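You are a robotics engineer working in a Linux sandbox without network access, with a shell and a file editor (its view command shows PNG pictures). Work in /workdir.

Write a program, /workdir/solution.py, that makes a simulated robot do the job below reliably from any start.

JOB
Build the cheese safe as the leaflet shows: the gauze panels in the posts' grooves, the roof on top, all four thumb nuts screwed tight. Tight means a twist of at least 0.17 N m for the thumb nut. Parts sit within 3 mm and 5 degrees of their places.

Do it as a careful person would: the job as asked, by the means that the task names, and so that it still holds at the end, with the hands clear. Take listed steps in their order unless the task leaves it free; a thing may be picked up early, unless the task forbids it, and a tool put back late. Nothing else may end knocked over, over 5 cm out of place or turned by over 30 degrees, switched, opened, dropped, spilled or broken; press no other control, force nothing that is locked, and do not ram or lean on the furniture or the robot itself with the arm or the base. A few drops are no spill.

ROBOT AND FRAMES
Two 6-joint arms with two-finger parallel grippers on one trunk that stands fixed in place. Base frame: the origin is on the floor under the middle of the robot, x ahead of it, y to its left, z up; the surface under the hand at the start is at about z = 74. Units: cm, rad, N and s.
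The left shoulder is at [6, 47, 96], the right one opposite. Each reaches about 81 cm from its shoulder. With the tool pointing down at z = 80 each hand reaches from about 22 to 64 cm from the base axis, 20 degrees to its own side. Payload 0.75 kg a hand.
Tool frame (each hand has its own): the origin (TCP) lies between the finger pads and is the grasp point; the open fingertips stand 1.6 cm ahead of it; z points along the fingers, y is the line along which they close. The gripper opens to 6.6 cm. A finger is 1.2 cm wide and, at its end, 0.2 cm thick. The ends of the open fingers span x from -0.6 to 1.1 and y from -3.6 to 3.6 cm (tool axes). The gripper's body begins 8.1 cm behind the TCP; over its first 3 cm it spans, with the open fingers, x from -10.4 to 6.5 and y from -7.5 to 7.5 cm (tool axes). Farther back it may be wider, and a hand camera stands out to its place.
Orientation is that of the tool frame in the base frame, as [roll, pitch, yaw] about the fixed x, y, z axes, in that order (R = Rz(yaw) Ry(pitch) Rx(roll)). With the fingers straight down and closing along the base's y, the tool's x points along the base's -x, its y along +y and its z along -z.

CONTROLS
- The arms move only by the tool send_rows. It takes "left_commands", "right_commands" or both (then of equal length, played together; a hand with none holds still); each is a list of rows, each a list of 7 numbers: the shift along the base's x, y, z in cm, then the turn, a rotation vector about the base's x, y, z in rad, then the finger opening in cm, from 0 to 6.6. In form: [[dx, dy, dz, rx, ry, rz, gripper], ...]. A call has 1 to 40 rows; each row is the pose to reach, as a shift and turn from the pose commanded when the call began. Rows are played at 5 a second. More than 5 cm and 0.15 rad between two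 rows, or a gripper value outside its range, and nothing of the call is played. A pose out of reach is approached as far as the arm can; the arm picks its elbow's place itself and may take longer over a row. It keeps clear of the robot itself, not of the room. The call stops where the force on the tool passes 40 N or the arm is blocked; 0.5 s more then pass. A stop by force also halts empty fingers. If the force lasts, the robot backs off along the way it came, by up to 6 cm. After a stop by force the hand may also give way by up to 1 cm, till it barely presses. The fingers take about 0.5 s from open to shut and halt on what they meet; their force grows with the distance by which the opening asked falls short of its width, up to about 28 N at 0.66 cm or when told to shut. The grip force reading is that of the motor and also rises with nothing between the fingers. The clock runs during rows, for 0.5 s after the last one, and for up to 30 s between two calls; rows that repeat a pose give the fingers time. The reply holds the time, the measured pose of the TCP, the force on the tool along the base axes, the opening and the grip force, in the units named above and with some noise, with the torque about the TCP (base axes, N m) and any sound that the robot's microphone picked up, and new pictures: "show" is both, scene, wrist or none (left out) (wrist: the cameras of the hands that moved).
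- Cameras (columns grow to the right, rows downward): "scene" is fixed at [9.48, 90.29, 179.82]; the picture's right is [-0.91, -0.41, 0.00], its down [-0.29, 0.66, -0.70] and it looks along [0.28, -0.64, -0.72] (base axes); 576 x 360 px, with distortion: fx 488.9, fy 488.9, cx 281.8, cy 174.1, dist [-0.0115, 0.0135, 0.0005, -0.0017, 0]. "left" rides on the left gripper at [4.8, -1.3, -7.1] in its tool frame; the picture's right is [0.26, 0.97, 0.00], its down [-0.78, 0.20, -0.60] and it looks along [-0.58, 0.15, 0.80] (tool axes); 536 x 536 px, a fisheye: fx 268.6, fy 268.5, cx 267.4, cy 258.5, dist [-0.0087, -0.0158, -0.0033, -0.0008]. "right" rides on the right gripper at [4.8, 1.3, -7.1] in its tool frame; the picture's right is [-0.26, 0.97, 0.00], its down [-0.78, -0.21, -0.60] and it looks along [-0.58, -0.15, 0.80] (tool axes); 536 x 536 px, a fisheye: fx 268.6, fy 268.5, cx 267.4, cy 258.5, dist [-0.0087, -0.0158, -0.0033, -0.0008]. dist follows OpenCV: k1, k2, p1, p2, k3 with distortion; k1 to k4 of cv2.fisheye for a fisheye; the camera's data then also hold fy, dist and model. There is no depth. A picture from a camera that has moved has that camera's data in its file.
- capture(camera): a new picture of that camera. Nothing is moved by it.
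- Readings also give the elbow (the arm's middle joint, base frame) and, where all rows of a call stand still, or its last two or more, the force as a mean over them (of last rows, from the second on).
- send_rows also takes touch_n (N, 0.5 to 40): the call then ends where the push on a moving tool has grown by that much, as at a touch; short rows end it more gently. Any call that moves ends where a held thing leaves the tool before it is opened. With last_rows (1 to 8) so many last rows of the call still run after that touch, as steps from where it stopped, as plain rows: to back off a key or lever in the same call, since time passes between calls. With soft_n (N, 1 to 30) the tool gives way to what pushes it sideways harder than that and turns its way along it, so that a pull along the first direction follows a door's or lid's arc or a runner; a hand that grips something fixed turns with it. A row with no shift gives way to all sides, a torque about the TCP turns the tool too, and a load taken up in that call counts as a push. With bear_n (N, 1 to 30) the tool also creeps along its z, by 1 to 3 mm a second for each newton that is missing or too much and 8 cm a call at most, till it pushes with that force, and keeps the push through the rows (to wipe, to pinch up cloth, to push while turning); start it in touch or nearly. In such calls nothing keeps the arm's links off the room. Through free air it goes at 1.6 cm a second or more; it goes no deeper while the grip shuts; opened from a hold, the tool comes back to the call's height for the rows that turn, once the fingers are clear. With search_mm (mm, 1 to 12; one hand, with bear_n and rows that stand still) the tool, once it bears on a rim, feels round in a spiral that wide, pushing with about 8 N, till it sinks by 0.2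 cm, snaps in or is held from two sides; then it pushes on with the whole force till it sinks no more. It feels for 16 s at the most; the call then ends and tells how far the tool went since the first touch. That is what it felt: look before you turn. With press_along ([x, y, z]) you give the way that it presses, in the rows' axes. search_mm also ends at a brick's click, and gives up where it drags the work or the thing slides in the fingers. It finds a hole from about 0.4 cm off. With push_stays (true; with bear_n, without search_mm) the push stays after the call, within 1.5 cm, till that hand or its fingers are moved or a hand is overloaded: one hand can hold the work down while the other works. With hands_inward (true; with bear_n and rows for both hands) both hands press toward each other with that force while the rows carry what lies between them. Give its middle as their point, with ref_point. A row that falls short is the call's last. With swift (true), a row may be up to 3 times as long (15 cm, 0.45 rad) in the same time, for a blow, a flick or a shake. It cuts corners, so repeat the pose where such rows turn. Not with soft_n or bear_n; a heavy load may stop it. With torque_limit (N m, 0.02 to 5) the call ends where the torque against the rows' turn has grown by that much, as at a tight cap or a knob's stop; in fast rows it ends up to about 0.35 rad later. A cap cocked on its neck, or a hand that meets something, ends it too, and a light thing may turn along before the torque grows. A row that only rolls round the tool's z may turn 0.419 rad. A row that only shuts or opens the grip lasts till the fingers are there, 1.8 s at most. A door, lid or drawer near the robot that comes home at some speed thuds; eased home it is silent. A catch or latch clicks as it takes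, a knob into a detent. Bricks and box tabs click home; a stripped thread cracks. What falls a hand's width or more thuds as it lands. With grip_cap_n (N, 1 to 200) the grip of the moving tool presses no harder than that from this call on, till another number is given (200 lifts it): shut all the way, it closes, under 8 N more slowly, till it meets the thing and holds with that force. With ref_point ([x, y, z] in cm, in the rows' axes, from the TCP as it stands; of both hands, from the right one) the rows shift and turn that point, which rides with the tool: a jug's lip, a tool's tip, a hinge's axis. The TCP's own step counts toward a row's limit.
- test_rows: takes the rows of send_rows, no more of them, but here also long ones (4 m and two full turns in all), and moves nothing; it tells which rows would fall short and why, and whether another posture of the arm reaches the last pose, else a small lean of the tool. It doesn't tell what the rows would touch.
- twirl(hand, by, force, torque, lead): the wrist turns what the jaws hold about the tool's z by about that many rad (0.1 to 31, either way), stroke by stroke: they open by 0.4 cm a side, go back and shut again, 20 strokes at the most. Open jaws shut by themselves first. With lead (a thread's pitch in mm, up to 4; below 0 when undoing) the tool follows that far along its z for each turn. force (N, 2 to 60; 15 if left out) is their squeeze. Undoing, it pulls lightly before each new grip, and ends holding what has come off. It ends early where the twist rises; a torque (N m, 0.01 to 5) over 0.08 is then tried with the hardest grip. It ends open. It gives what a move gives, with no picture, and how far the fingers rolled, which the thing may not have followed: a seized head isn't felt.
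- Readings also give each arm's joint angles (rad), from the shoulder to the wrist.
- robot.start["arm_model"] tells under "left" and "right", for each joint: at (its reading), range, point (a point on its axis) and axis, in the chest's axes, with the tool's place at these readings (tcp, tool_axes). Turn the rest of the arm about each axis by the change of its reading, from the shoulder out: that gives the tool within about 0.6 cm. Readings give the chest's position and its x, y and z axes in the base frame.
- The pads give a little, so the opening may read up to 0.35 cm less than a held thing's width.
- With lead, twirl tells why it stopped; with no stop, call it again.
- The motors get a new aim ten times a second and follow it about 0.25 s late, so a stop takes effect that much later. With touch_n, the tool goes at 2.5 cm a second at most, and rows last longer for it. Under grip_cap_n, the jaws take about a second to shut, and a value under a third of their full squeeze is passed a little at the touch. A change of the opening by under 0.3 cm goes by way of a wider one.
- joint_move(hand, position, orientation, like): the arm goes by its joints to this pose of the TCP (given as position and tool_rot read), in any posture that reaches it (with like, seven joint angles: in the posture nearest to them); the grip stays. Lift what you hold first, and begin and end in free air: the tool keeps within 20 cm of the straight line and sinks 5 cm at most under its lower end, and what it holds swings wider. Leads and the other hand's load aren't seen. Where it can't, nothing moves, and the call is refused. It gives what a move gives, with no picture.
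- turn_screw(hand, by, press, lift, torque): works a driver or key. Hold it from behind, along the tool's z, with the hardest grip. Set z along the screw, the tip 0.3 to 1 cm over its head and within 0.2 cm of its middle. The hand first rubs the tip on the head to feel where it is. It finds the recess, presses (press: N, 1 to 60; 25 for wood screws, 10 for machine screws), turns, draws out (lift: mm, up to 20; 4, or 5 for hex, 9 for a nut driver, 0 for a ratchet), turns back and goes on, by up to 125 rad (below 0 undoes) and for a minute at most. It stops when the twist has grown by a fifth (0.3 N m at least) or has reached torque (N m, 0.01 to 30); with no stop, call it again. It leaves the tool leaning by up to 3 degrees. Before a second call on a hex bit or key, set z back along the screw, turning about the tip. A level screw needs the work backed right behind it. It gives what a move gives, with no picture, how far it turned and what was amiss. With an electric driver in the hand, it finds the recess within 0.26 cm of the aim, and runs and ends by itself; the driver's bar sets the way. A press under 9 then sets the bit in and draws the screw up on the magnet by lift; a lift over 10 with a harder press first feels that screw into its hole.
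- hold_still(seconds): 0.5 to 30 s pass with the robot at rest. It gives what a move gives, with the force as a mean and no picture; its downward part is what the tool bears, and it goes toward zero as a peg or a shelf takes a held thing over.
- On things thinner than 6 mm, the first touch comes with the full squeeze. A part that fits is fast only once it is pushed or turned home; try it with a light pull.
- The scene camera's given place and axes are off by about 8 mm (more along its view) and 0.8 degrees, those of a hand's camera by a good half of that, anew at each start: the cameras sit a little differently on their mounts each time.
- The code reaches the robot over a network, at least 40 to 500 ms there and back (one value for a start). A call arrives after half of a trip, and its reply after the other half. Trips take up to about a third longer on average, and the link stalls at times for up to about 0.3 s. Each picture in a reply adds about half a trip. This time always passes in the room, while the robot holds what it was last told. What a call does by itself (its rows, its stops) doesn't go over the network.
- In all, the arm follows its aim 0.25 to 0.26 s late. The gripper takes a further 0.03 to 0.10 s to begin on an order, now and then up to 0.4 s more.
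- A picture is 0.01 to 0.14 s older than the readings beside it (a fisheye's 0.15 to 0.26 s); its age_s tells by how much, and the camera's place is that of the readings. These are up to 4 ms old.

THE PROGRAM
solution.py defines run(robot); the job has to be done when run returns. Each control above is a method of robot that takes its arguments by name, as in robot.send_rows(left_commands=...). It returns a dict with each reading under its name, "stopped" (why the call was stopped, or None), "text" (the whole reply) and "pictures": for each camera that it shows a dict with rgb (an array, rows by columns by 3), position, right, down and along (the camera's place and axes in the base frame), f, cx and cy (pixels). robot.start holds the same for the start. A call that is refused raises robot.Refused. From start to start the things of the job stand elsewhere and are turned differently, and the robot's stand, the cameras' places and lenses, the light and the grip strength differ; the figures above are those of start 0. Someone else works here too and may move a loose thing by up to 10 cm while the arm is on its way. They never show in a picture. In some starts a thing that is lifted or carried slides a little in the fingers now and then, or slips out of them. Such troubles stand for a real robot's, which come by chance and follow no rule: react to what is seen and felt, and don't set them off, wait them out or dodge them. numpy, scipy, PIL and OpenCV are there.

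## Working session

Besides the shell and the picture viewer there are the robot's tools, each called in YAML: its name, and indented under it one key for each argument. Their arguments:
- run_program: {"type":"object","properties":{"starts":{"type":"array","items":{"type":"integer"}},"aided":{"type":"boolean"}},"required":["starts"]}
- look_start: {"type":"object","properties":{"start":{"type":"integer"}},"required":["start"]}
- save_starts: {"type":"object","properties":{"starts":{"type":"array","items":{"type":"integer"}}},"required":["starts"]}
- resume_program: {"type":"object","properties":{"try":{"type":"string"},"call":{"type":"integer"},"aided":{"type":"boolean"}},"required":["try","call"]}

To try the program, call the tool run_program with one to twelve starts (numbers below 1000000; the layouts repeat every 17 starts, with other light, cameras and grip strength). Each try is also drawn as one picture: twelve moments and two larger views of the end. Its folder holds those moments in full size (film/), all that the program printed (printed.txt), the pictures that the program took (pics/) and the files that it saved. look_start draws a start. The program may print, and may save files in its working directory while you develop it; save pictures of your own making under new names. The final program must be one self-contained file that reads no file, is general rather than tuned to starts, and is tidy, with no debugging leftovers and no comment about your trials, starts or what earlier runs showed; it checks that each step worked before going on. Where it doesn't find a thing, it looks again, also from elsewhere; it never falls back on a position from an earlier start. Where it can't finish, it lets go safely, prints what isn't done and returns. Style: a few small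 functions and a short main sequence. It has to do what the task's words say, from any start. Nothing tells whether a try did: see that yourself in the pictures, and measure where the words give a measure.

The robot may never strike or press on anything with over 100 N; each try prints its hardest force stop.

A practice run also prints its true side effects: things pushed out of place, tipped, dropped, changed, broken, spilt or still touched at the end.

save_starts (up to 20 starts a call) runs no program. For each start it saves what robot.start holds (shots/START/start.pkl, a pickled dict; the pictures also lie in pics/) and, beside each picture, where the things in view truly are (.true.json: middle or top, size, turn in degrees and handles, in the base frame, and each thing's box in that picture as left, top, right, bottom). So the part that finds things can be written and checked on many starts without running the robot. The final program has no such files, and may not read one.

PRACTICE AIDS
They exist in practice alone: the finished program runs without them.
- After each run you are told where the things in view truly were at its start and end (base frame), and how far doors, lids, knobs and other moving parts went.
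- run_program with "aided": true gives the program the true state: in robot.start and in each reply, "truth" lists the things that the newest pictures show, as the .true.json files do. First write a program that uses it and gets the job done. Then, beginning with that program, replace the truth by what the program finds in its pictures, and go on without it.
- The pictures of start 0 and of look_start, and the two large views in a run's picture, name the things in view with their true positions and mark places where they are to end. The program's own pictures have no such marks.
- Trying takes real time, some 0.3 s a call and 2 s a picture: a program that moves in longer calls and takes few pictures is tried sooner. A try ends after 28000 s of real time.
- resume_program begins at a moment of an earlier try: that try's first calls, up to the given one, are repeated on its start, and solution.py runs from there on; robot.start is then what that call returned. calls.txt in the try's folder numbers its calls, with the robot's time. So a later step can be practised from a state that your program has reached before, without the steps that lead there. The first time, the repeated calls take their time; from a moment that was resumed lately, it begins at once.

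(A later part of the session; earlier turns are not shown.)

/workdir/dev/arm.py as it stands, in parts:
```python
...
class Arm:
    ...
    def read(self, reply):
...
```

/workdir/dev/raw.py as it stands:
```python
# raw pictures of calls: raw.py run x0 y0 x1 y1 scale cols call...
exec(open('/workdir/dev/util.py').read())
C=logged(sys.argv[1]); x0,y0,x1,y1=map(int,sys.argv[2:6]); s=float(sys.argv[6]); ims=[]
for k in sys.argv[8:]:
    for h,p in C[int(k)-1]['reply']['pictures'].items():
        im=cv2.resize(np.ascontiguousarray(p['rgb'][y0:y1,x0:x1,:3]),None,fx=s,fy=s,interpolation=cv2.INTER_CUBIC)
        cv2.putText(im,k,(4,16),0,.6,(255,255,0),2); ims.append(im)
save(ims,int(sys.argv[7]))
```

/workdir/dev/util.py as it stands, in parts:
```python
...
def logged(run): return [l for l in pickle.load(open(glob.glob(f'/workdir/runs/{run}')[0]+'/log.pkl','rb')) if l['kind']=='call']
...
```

View /workdir/pics/m.png

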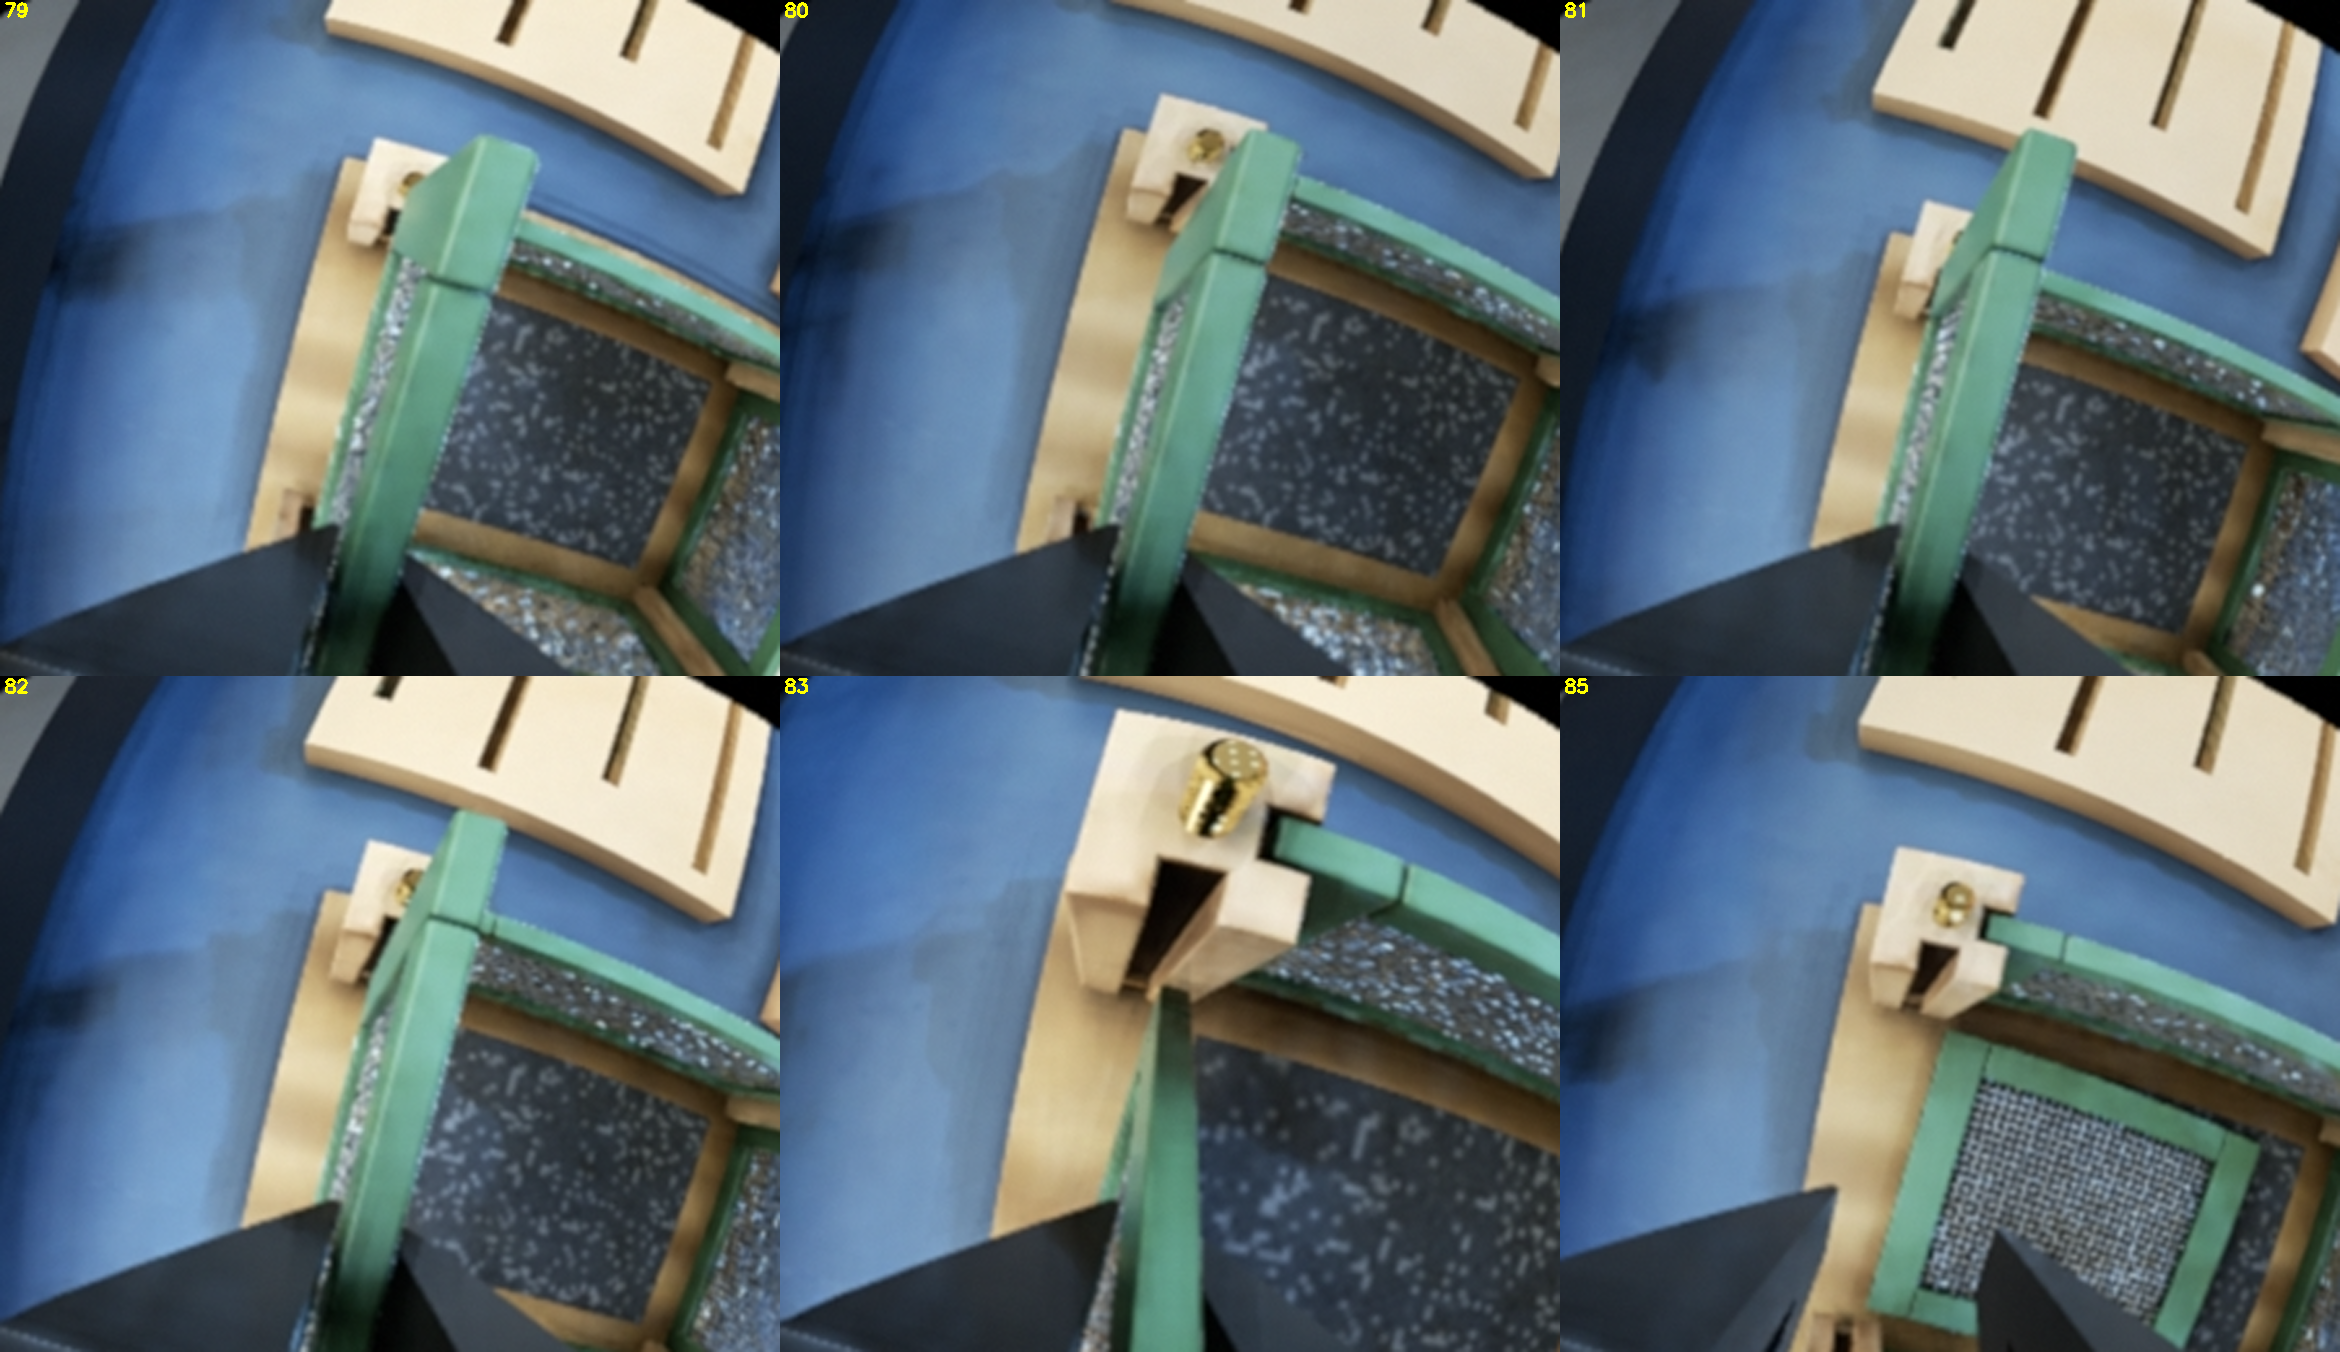

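```bash
cd /workdir; python3 - <<'E'
exec(open('/workdir/dev/util.py').read())
C=logged('020*')
for k in (97,106,109,113,114,138,145,146,149,151,153,154,155,156,158,160):
    t=C[k-1]['reply'].get('truth') or []
    print(k,[(x['name'][-4:],x['centre'],x['foot_top_z'],x['yaw'],x['tilt']) for x in t if x['centre'][2]>86 and 'leaf' not in x['name'] or 'post' in x['name'] and x['centre'][0]<30.5])
print([ (i+1,round(c['real'],1)) for i,c in enumerate(C) if i>112])
E
python3 dev/raw.py '020*' 120 60 420 330 2.6 3 129 146 156 158 160
```

```text
97 [('post', [29.3, 21.9, 81.0], [74.7, 87.4], -83.0, 0), ('roof', [38.7, 16.6, 87.7], [85.8, 89.6], 7.0, 0)]
106 [('post', [29.3, 21.9, 81.0], [74.7, 87.4], -83.0, 0), ('roof', [38.7, 16.6, 87.7], [85.8, 89.6], 7.0, 0), (' nut', [35.8, 10.7, 87.4], [86.8, 88.0], 92.0, 0)]
109 [('post', [29.3, 21.9, 81.0], [74.7, 87.4], -83.0, 0), ('roof', [38.7, 16.6, 87.7], [85.8, 89.6], 7.0, 0), (' nut', [35.8, 10.7, 87.4], [86.8, 88.0], 92.0, 0)]
113 [('post', [29.3, 21.9, 81.1], [74.7, 87.4], -83.0, 0), ('roof', [38.8, 16.6, 87.7], [85.8, 89.6], 8.0, 0), (' nut', [31.1, 8.9, 88.1], [87.4, 88.7], 93.0, 0)]
114 [('post', [29.3, 21.9, 81.0], [74.7, 87.4], -83.0, 0), ('roof', [38.8, 16.5, 87.7], [85.8, 89.6], 8.0, 0), (' nut', [31.1, 8.9, 87.9], [87.3, 88.5], -74.0, 1)]
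138 [('post', [29.3, 21.8, 81.0], [74.7, 87.4], -83.0, 0), ('roof', [38.5, 16.3, 87.7], [85.8, 89.6], 7.0, 0), (' nut', [35.8, 10.4, 87.4], [86.8, 88.0], 72.0, 0), (' nut', [31.0, 9.0, 87.7], [87.1, 88.3], -16.0, 0)]
145 [('post', [29.3, 21.8, 81.0], [74.7, 87.4], -83.0, 0), ('roof', [38.6, 16.3, 87.7], [85.8, 89.6], 7.0, 0), (' nut', [29.3, 21.9, 87.9], [87.3, 88.5], 70.0, 0), (' nut', [31.0, 9.0, 87.7], [87.1, 88.3], -16.0, 0)]
146 [('post', [29.4, 21.8, 81.1], [74.7, 87.4], -85.0, 1), ('roof', [38.6, 16.3, 87.7], [85.8, 89.6], 7.0, 0), (' nut', [29.4, 21.8, 87.9], [87.3, 88.5], -89.0, 1), (' nut', [31.0, 9.0, 87.7], [87.1, 88.3], -16.0, 0)]
149 [('post', [29.3, 21.9, 81.1], [74.7, 87.4], -86.0, 0), ('roof', [38.5, 16.4, 87.7], [85.8, 89.6], 7.0, 0), (' nut', [29.3, 21.9, 87.8], [87.2, 88.4], -6.0, 0), (' nut', [31.0, 9.0, 87.7], [87.1, 88.3], -16.0, 0)]
151 [('post', [29.3, 21.9, 81.1], [74.7, 87.4], -86.0, 0), ('roof', [38.5, 16.4, 87.7], [85.8, 89.6], 7.0, 0), (' nut', [29.3, 21.9, 87.7], [87.1, 88.3], 42.0, 0), (' nut', [31.0, 9.0, 87.7], [87.1, 88.3], -16.0, 0)]
153 [('post', [29.3, 21.8, 81.1], [74.7, 87.4], -86.0, 0), ('roof', [38.5, 16.4, 87.7], [85.8, 89.6], 7.0, 0), (' nut', [29.3, 21.8, 87.6], [87.0, 88.3], 55.0, 0), (' nut', [31.0, 9.0, 87.7], [87.1, 88.3], -16.0, 0)]
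154 [('post', [29.3, 21.8, 81.1], [74.7, 87.4], -86.0, 0), ('roof', [38.6, 16.5, 87.7], [85.8, 89.6], 8.0, 0), (' nut', [29.4, 21.8, 87.6], [87.0, 88.2], 100.0, 0), (' nut', [31.0, 9.0, 87.7], [87.1, 88.3], -15.0, 0)]
155 [('post', [29.3, 21.8, 81.1], [74.7, 87.4], -86.0, 0), ('roof', [38.6, 16.5, 87.7], [85.8, 89.6], 8.0, 0), (' nut', [29.4, 21.8, 87.5], [86.9, 88.1], 134.0, 0), (' nut', [31.0, 9.0, 87.7], [87.1, 88.3], -15.0, 0)]
156 [('post', [29.3, 21.9, 81.0], [74.7, 87.4], -86.0, 0), ('roof', [38.6, 16.5, 87.7], [85.8, 89.6], 8.0, 0), (' nut', [29.3, 21.9, 87.4], [86.8, 88.0], -82.0, 0), (' nut', [31.0, 9.0, 87.7], [87.1, 88.3], -15.0, 0)]
158 [('post', [29.3, 21.9, 81.1], [74.7, 87.4], -86.0, 0), ('roof', [38.5, 16.5, 87.8], [85.8, 89.8], 8.0, 0), (' nut', [29.3, 21.9, 87.4], [86.8, 88.0], -96.0, 0), (' nut', [31.0, 9.0, 87.7], [87.1, 88.3], -15.0, 0)]
160 [('post', [29.3, 21.9, 81.1], [74.7, 87.4], -86.0, 0), ('roof', [38.6, 16.5, 87.7], [85.8, 89.6], 8.0, 0), (' nut', [29.3, 21.9, 87.4], [86.8, 88.0], -95.0, 0), (' nut', [31.0, 9.0, 87.7], [87.1, 88.3], -15.0, 0)]
[(114, 12.5), (115, 3.1), (116, 4.4), (117, 8.5), (118, 15.5), (119, 11.2), (120, 18.4), (121, 16.0), (122, 4.5), (123, 5.1), (124, 5.3), (125, 5.0), (126, 4.7), (127, 5.4), (128, 3.2), (129, 5.1), (130, 7.4), (131, 10.0), (132, 3.6), (133, 2.0), (134, 3.9), (135, 8.3), (136, 9.7), (137, 8.7), (138, 6.9), (139, 8.1), (140, 6.8), (141, 4.1), (142, 4.1), (143, 5.0), (144, 6.0), (145, 10.2), (146, 12.3), (147, 2.7), (148, 4.0), (149, 14.5), (150, 9.9), (151, 15.3), (152, 10.1), (153, 13.6), (154, 20.0), (155, 14.9), (156, 19.0), (157, 6.5), (158, 11.8), (159, 2.2), (160, 4.3), (161, 4.2)]
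```

View /workdir/pics/m.png

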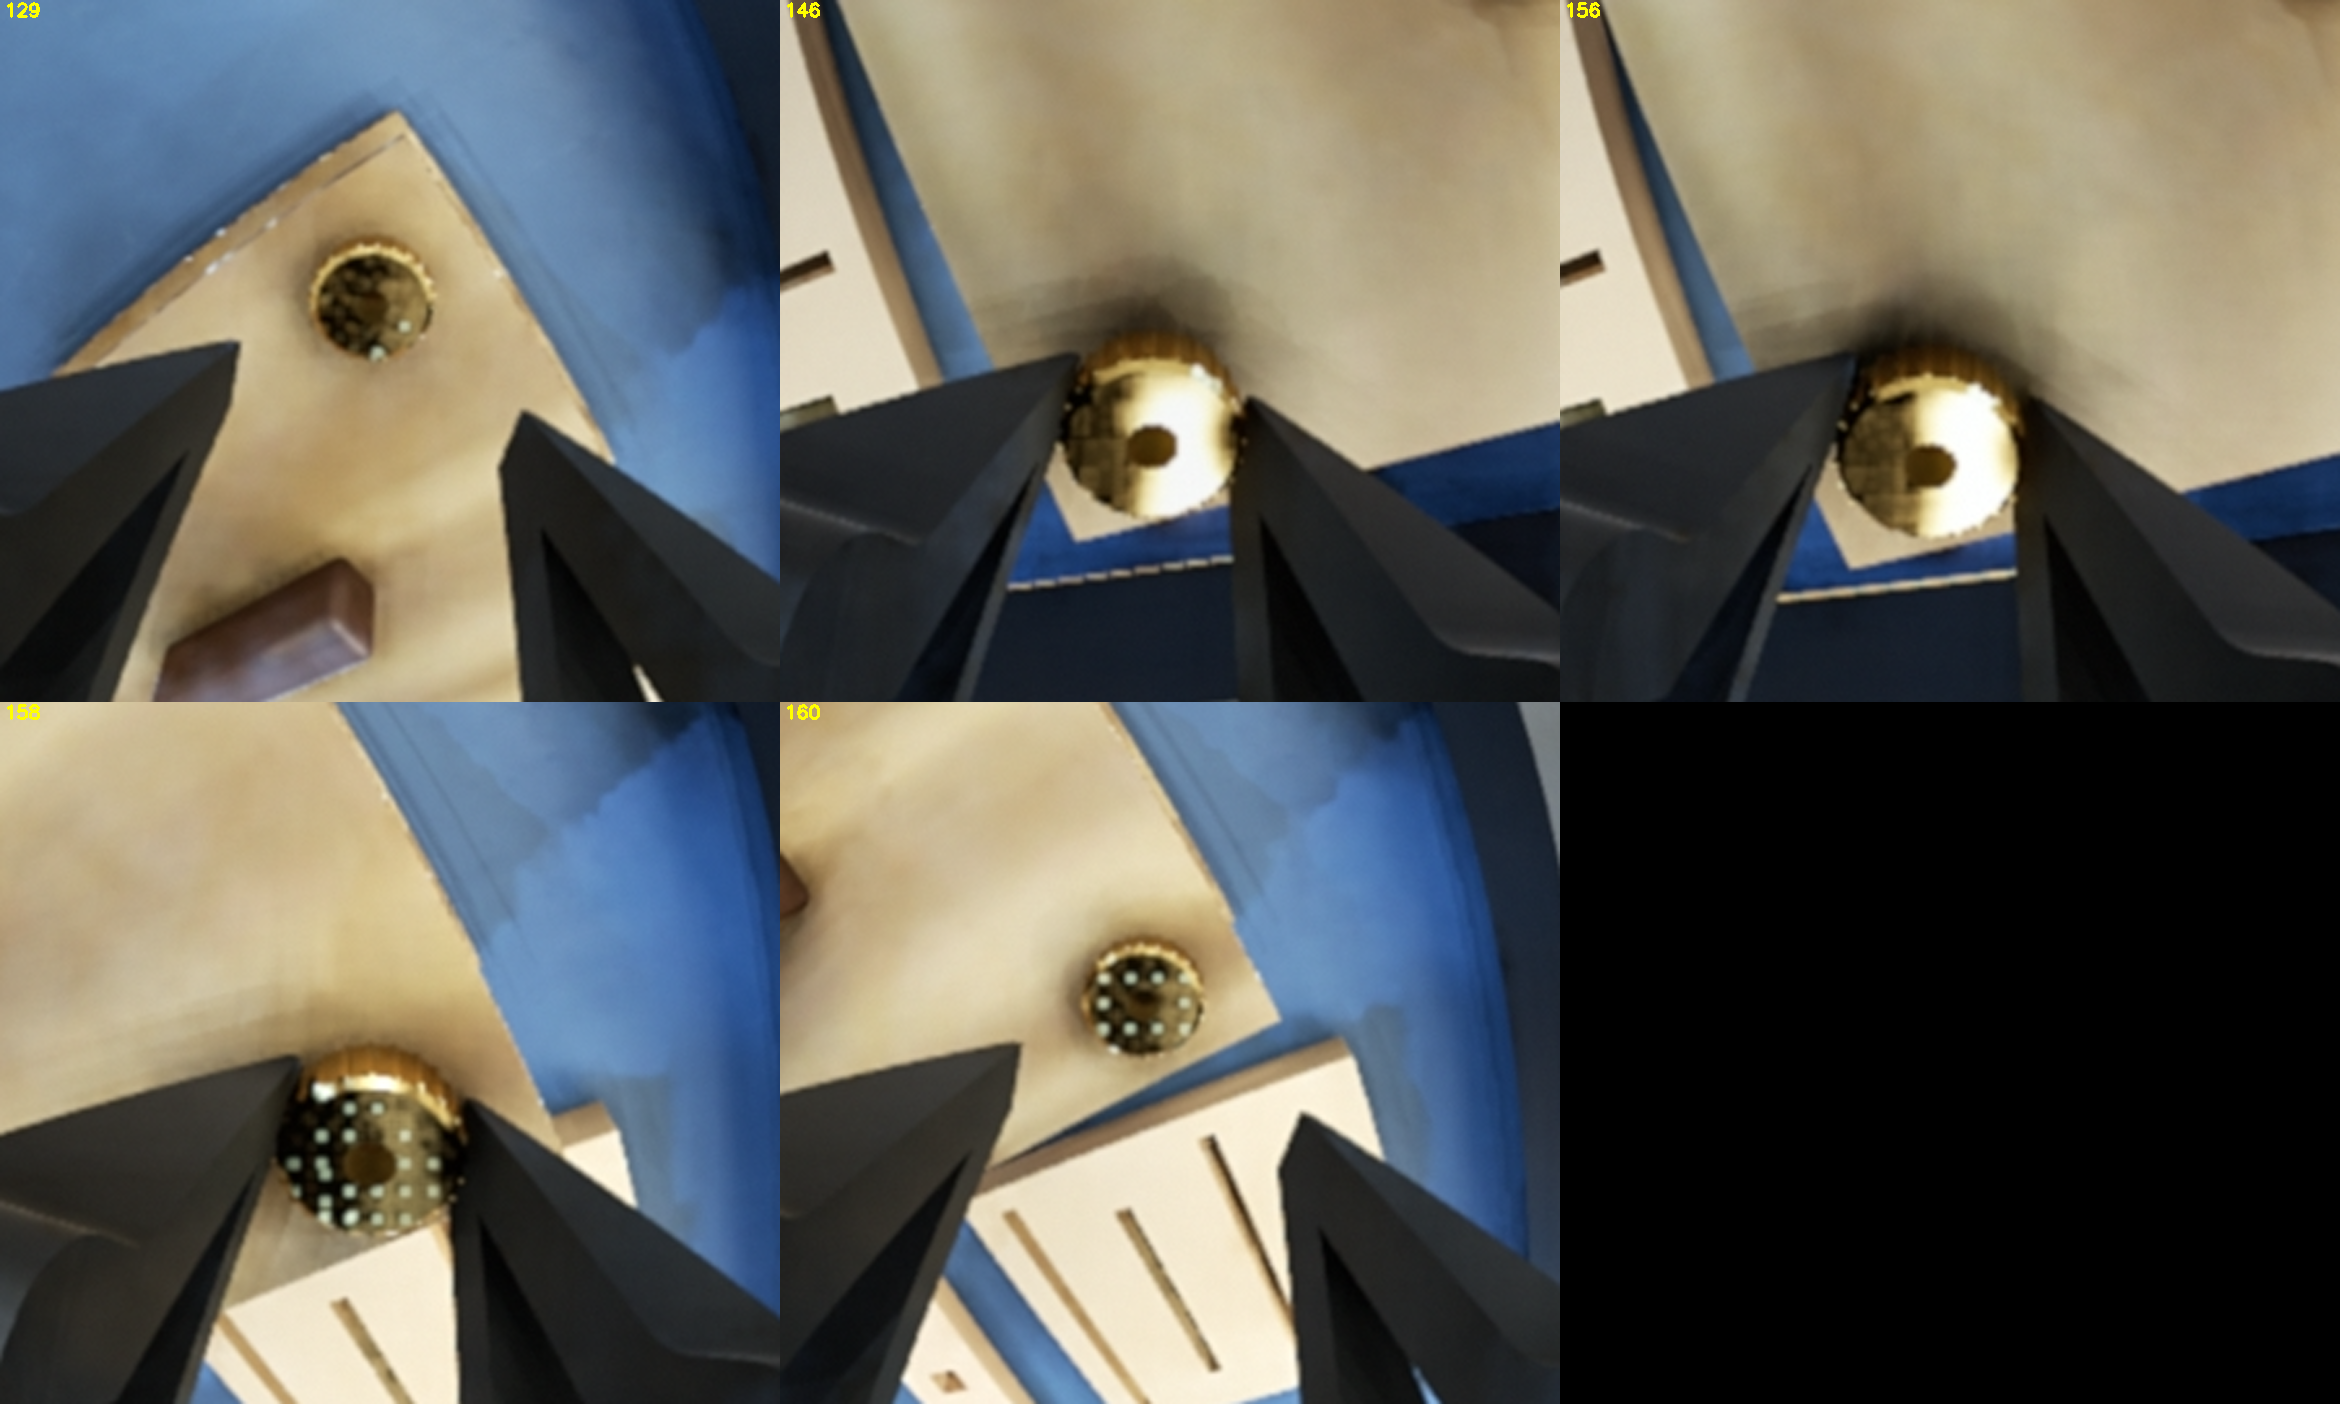

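```bash
cd /workdir; wc -l dev/*.py; cat build.sh; ls
```

```text
   154 dev/arm.py
   156 dev/bench.py
    67 dev/devhead.py
    46 dev/dry.py
    12 dev/exp10.py
    16 dev/exp11.py
    42 dev/exp2.py
    34 dev/exp3.py
    20 dev/exp4.py
    55 dev/exp5.py
    60 dev/exp6.py
    16 dev/exp7.py
    41 dev/exp7h.py
    14 dev/exp8.py
    31 dev/exp9.py
    41 dev/exp9h.py
    19 dev/exphead.py
   131 dev/find.py
   367 dev/job.py
    99 dev/kin.py
    11 dev/mksurvey.py
    18 dev/mont.py
     8 dev/raw.py
    67 dev/shapes.py
    17 dev/t1.py
    10 dev/t10.py
    14 dev/t11.py
    10 dev/t12.py
    13 dev/t13.py
    28 dev/t14.py
     8 dev/t15.py
    24 dev/t16.py
    29 dev/t17.py
    12 dev/t18.py
    21 dev/t2.py
    24 dev/t3.py
    18 dev/t4.py
    31 dev/t5.py
    44 dev/t6.py
    20 dev/t7.py
    10 dev/t8.py
    32 dev/t9.py
    38 dev/util.py
   291 dev/vis.py
    27 dev/vis0.py
     8 dev/x1.py
    52 dev/x2.py
  2306 total
#!/bin/bash
# ./build.sh [extra files]  -> dev build of solution.py
cd /workdir/dev; for f in kin.py shapes.py vis.py find.py arm.py bench.py job.py devhead.py "$@"; do cat $f; echo; done > ../solution.py; python3 -m py_compile ../solution.py
__pycache__
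build.sh
dev
dry.sh
old
pics
runs
shots
solution.py
start0
```

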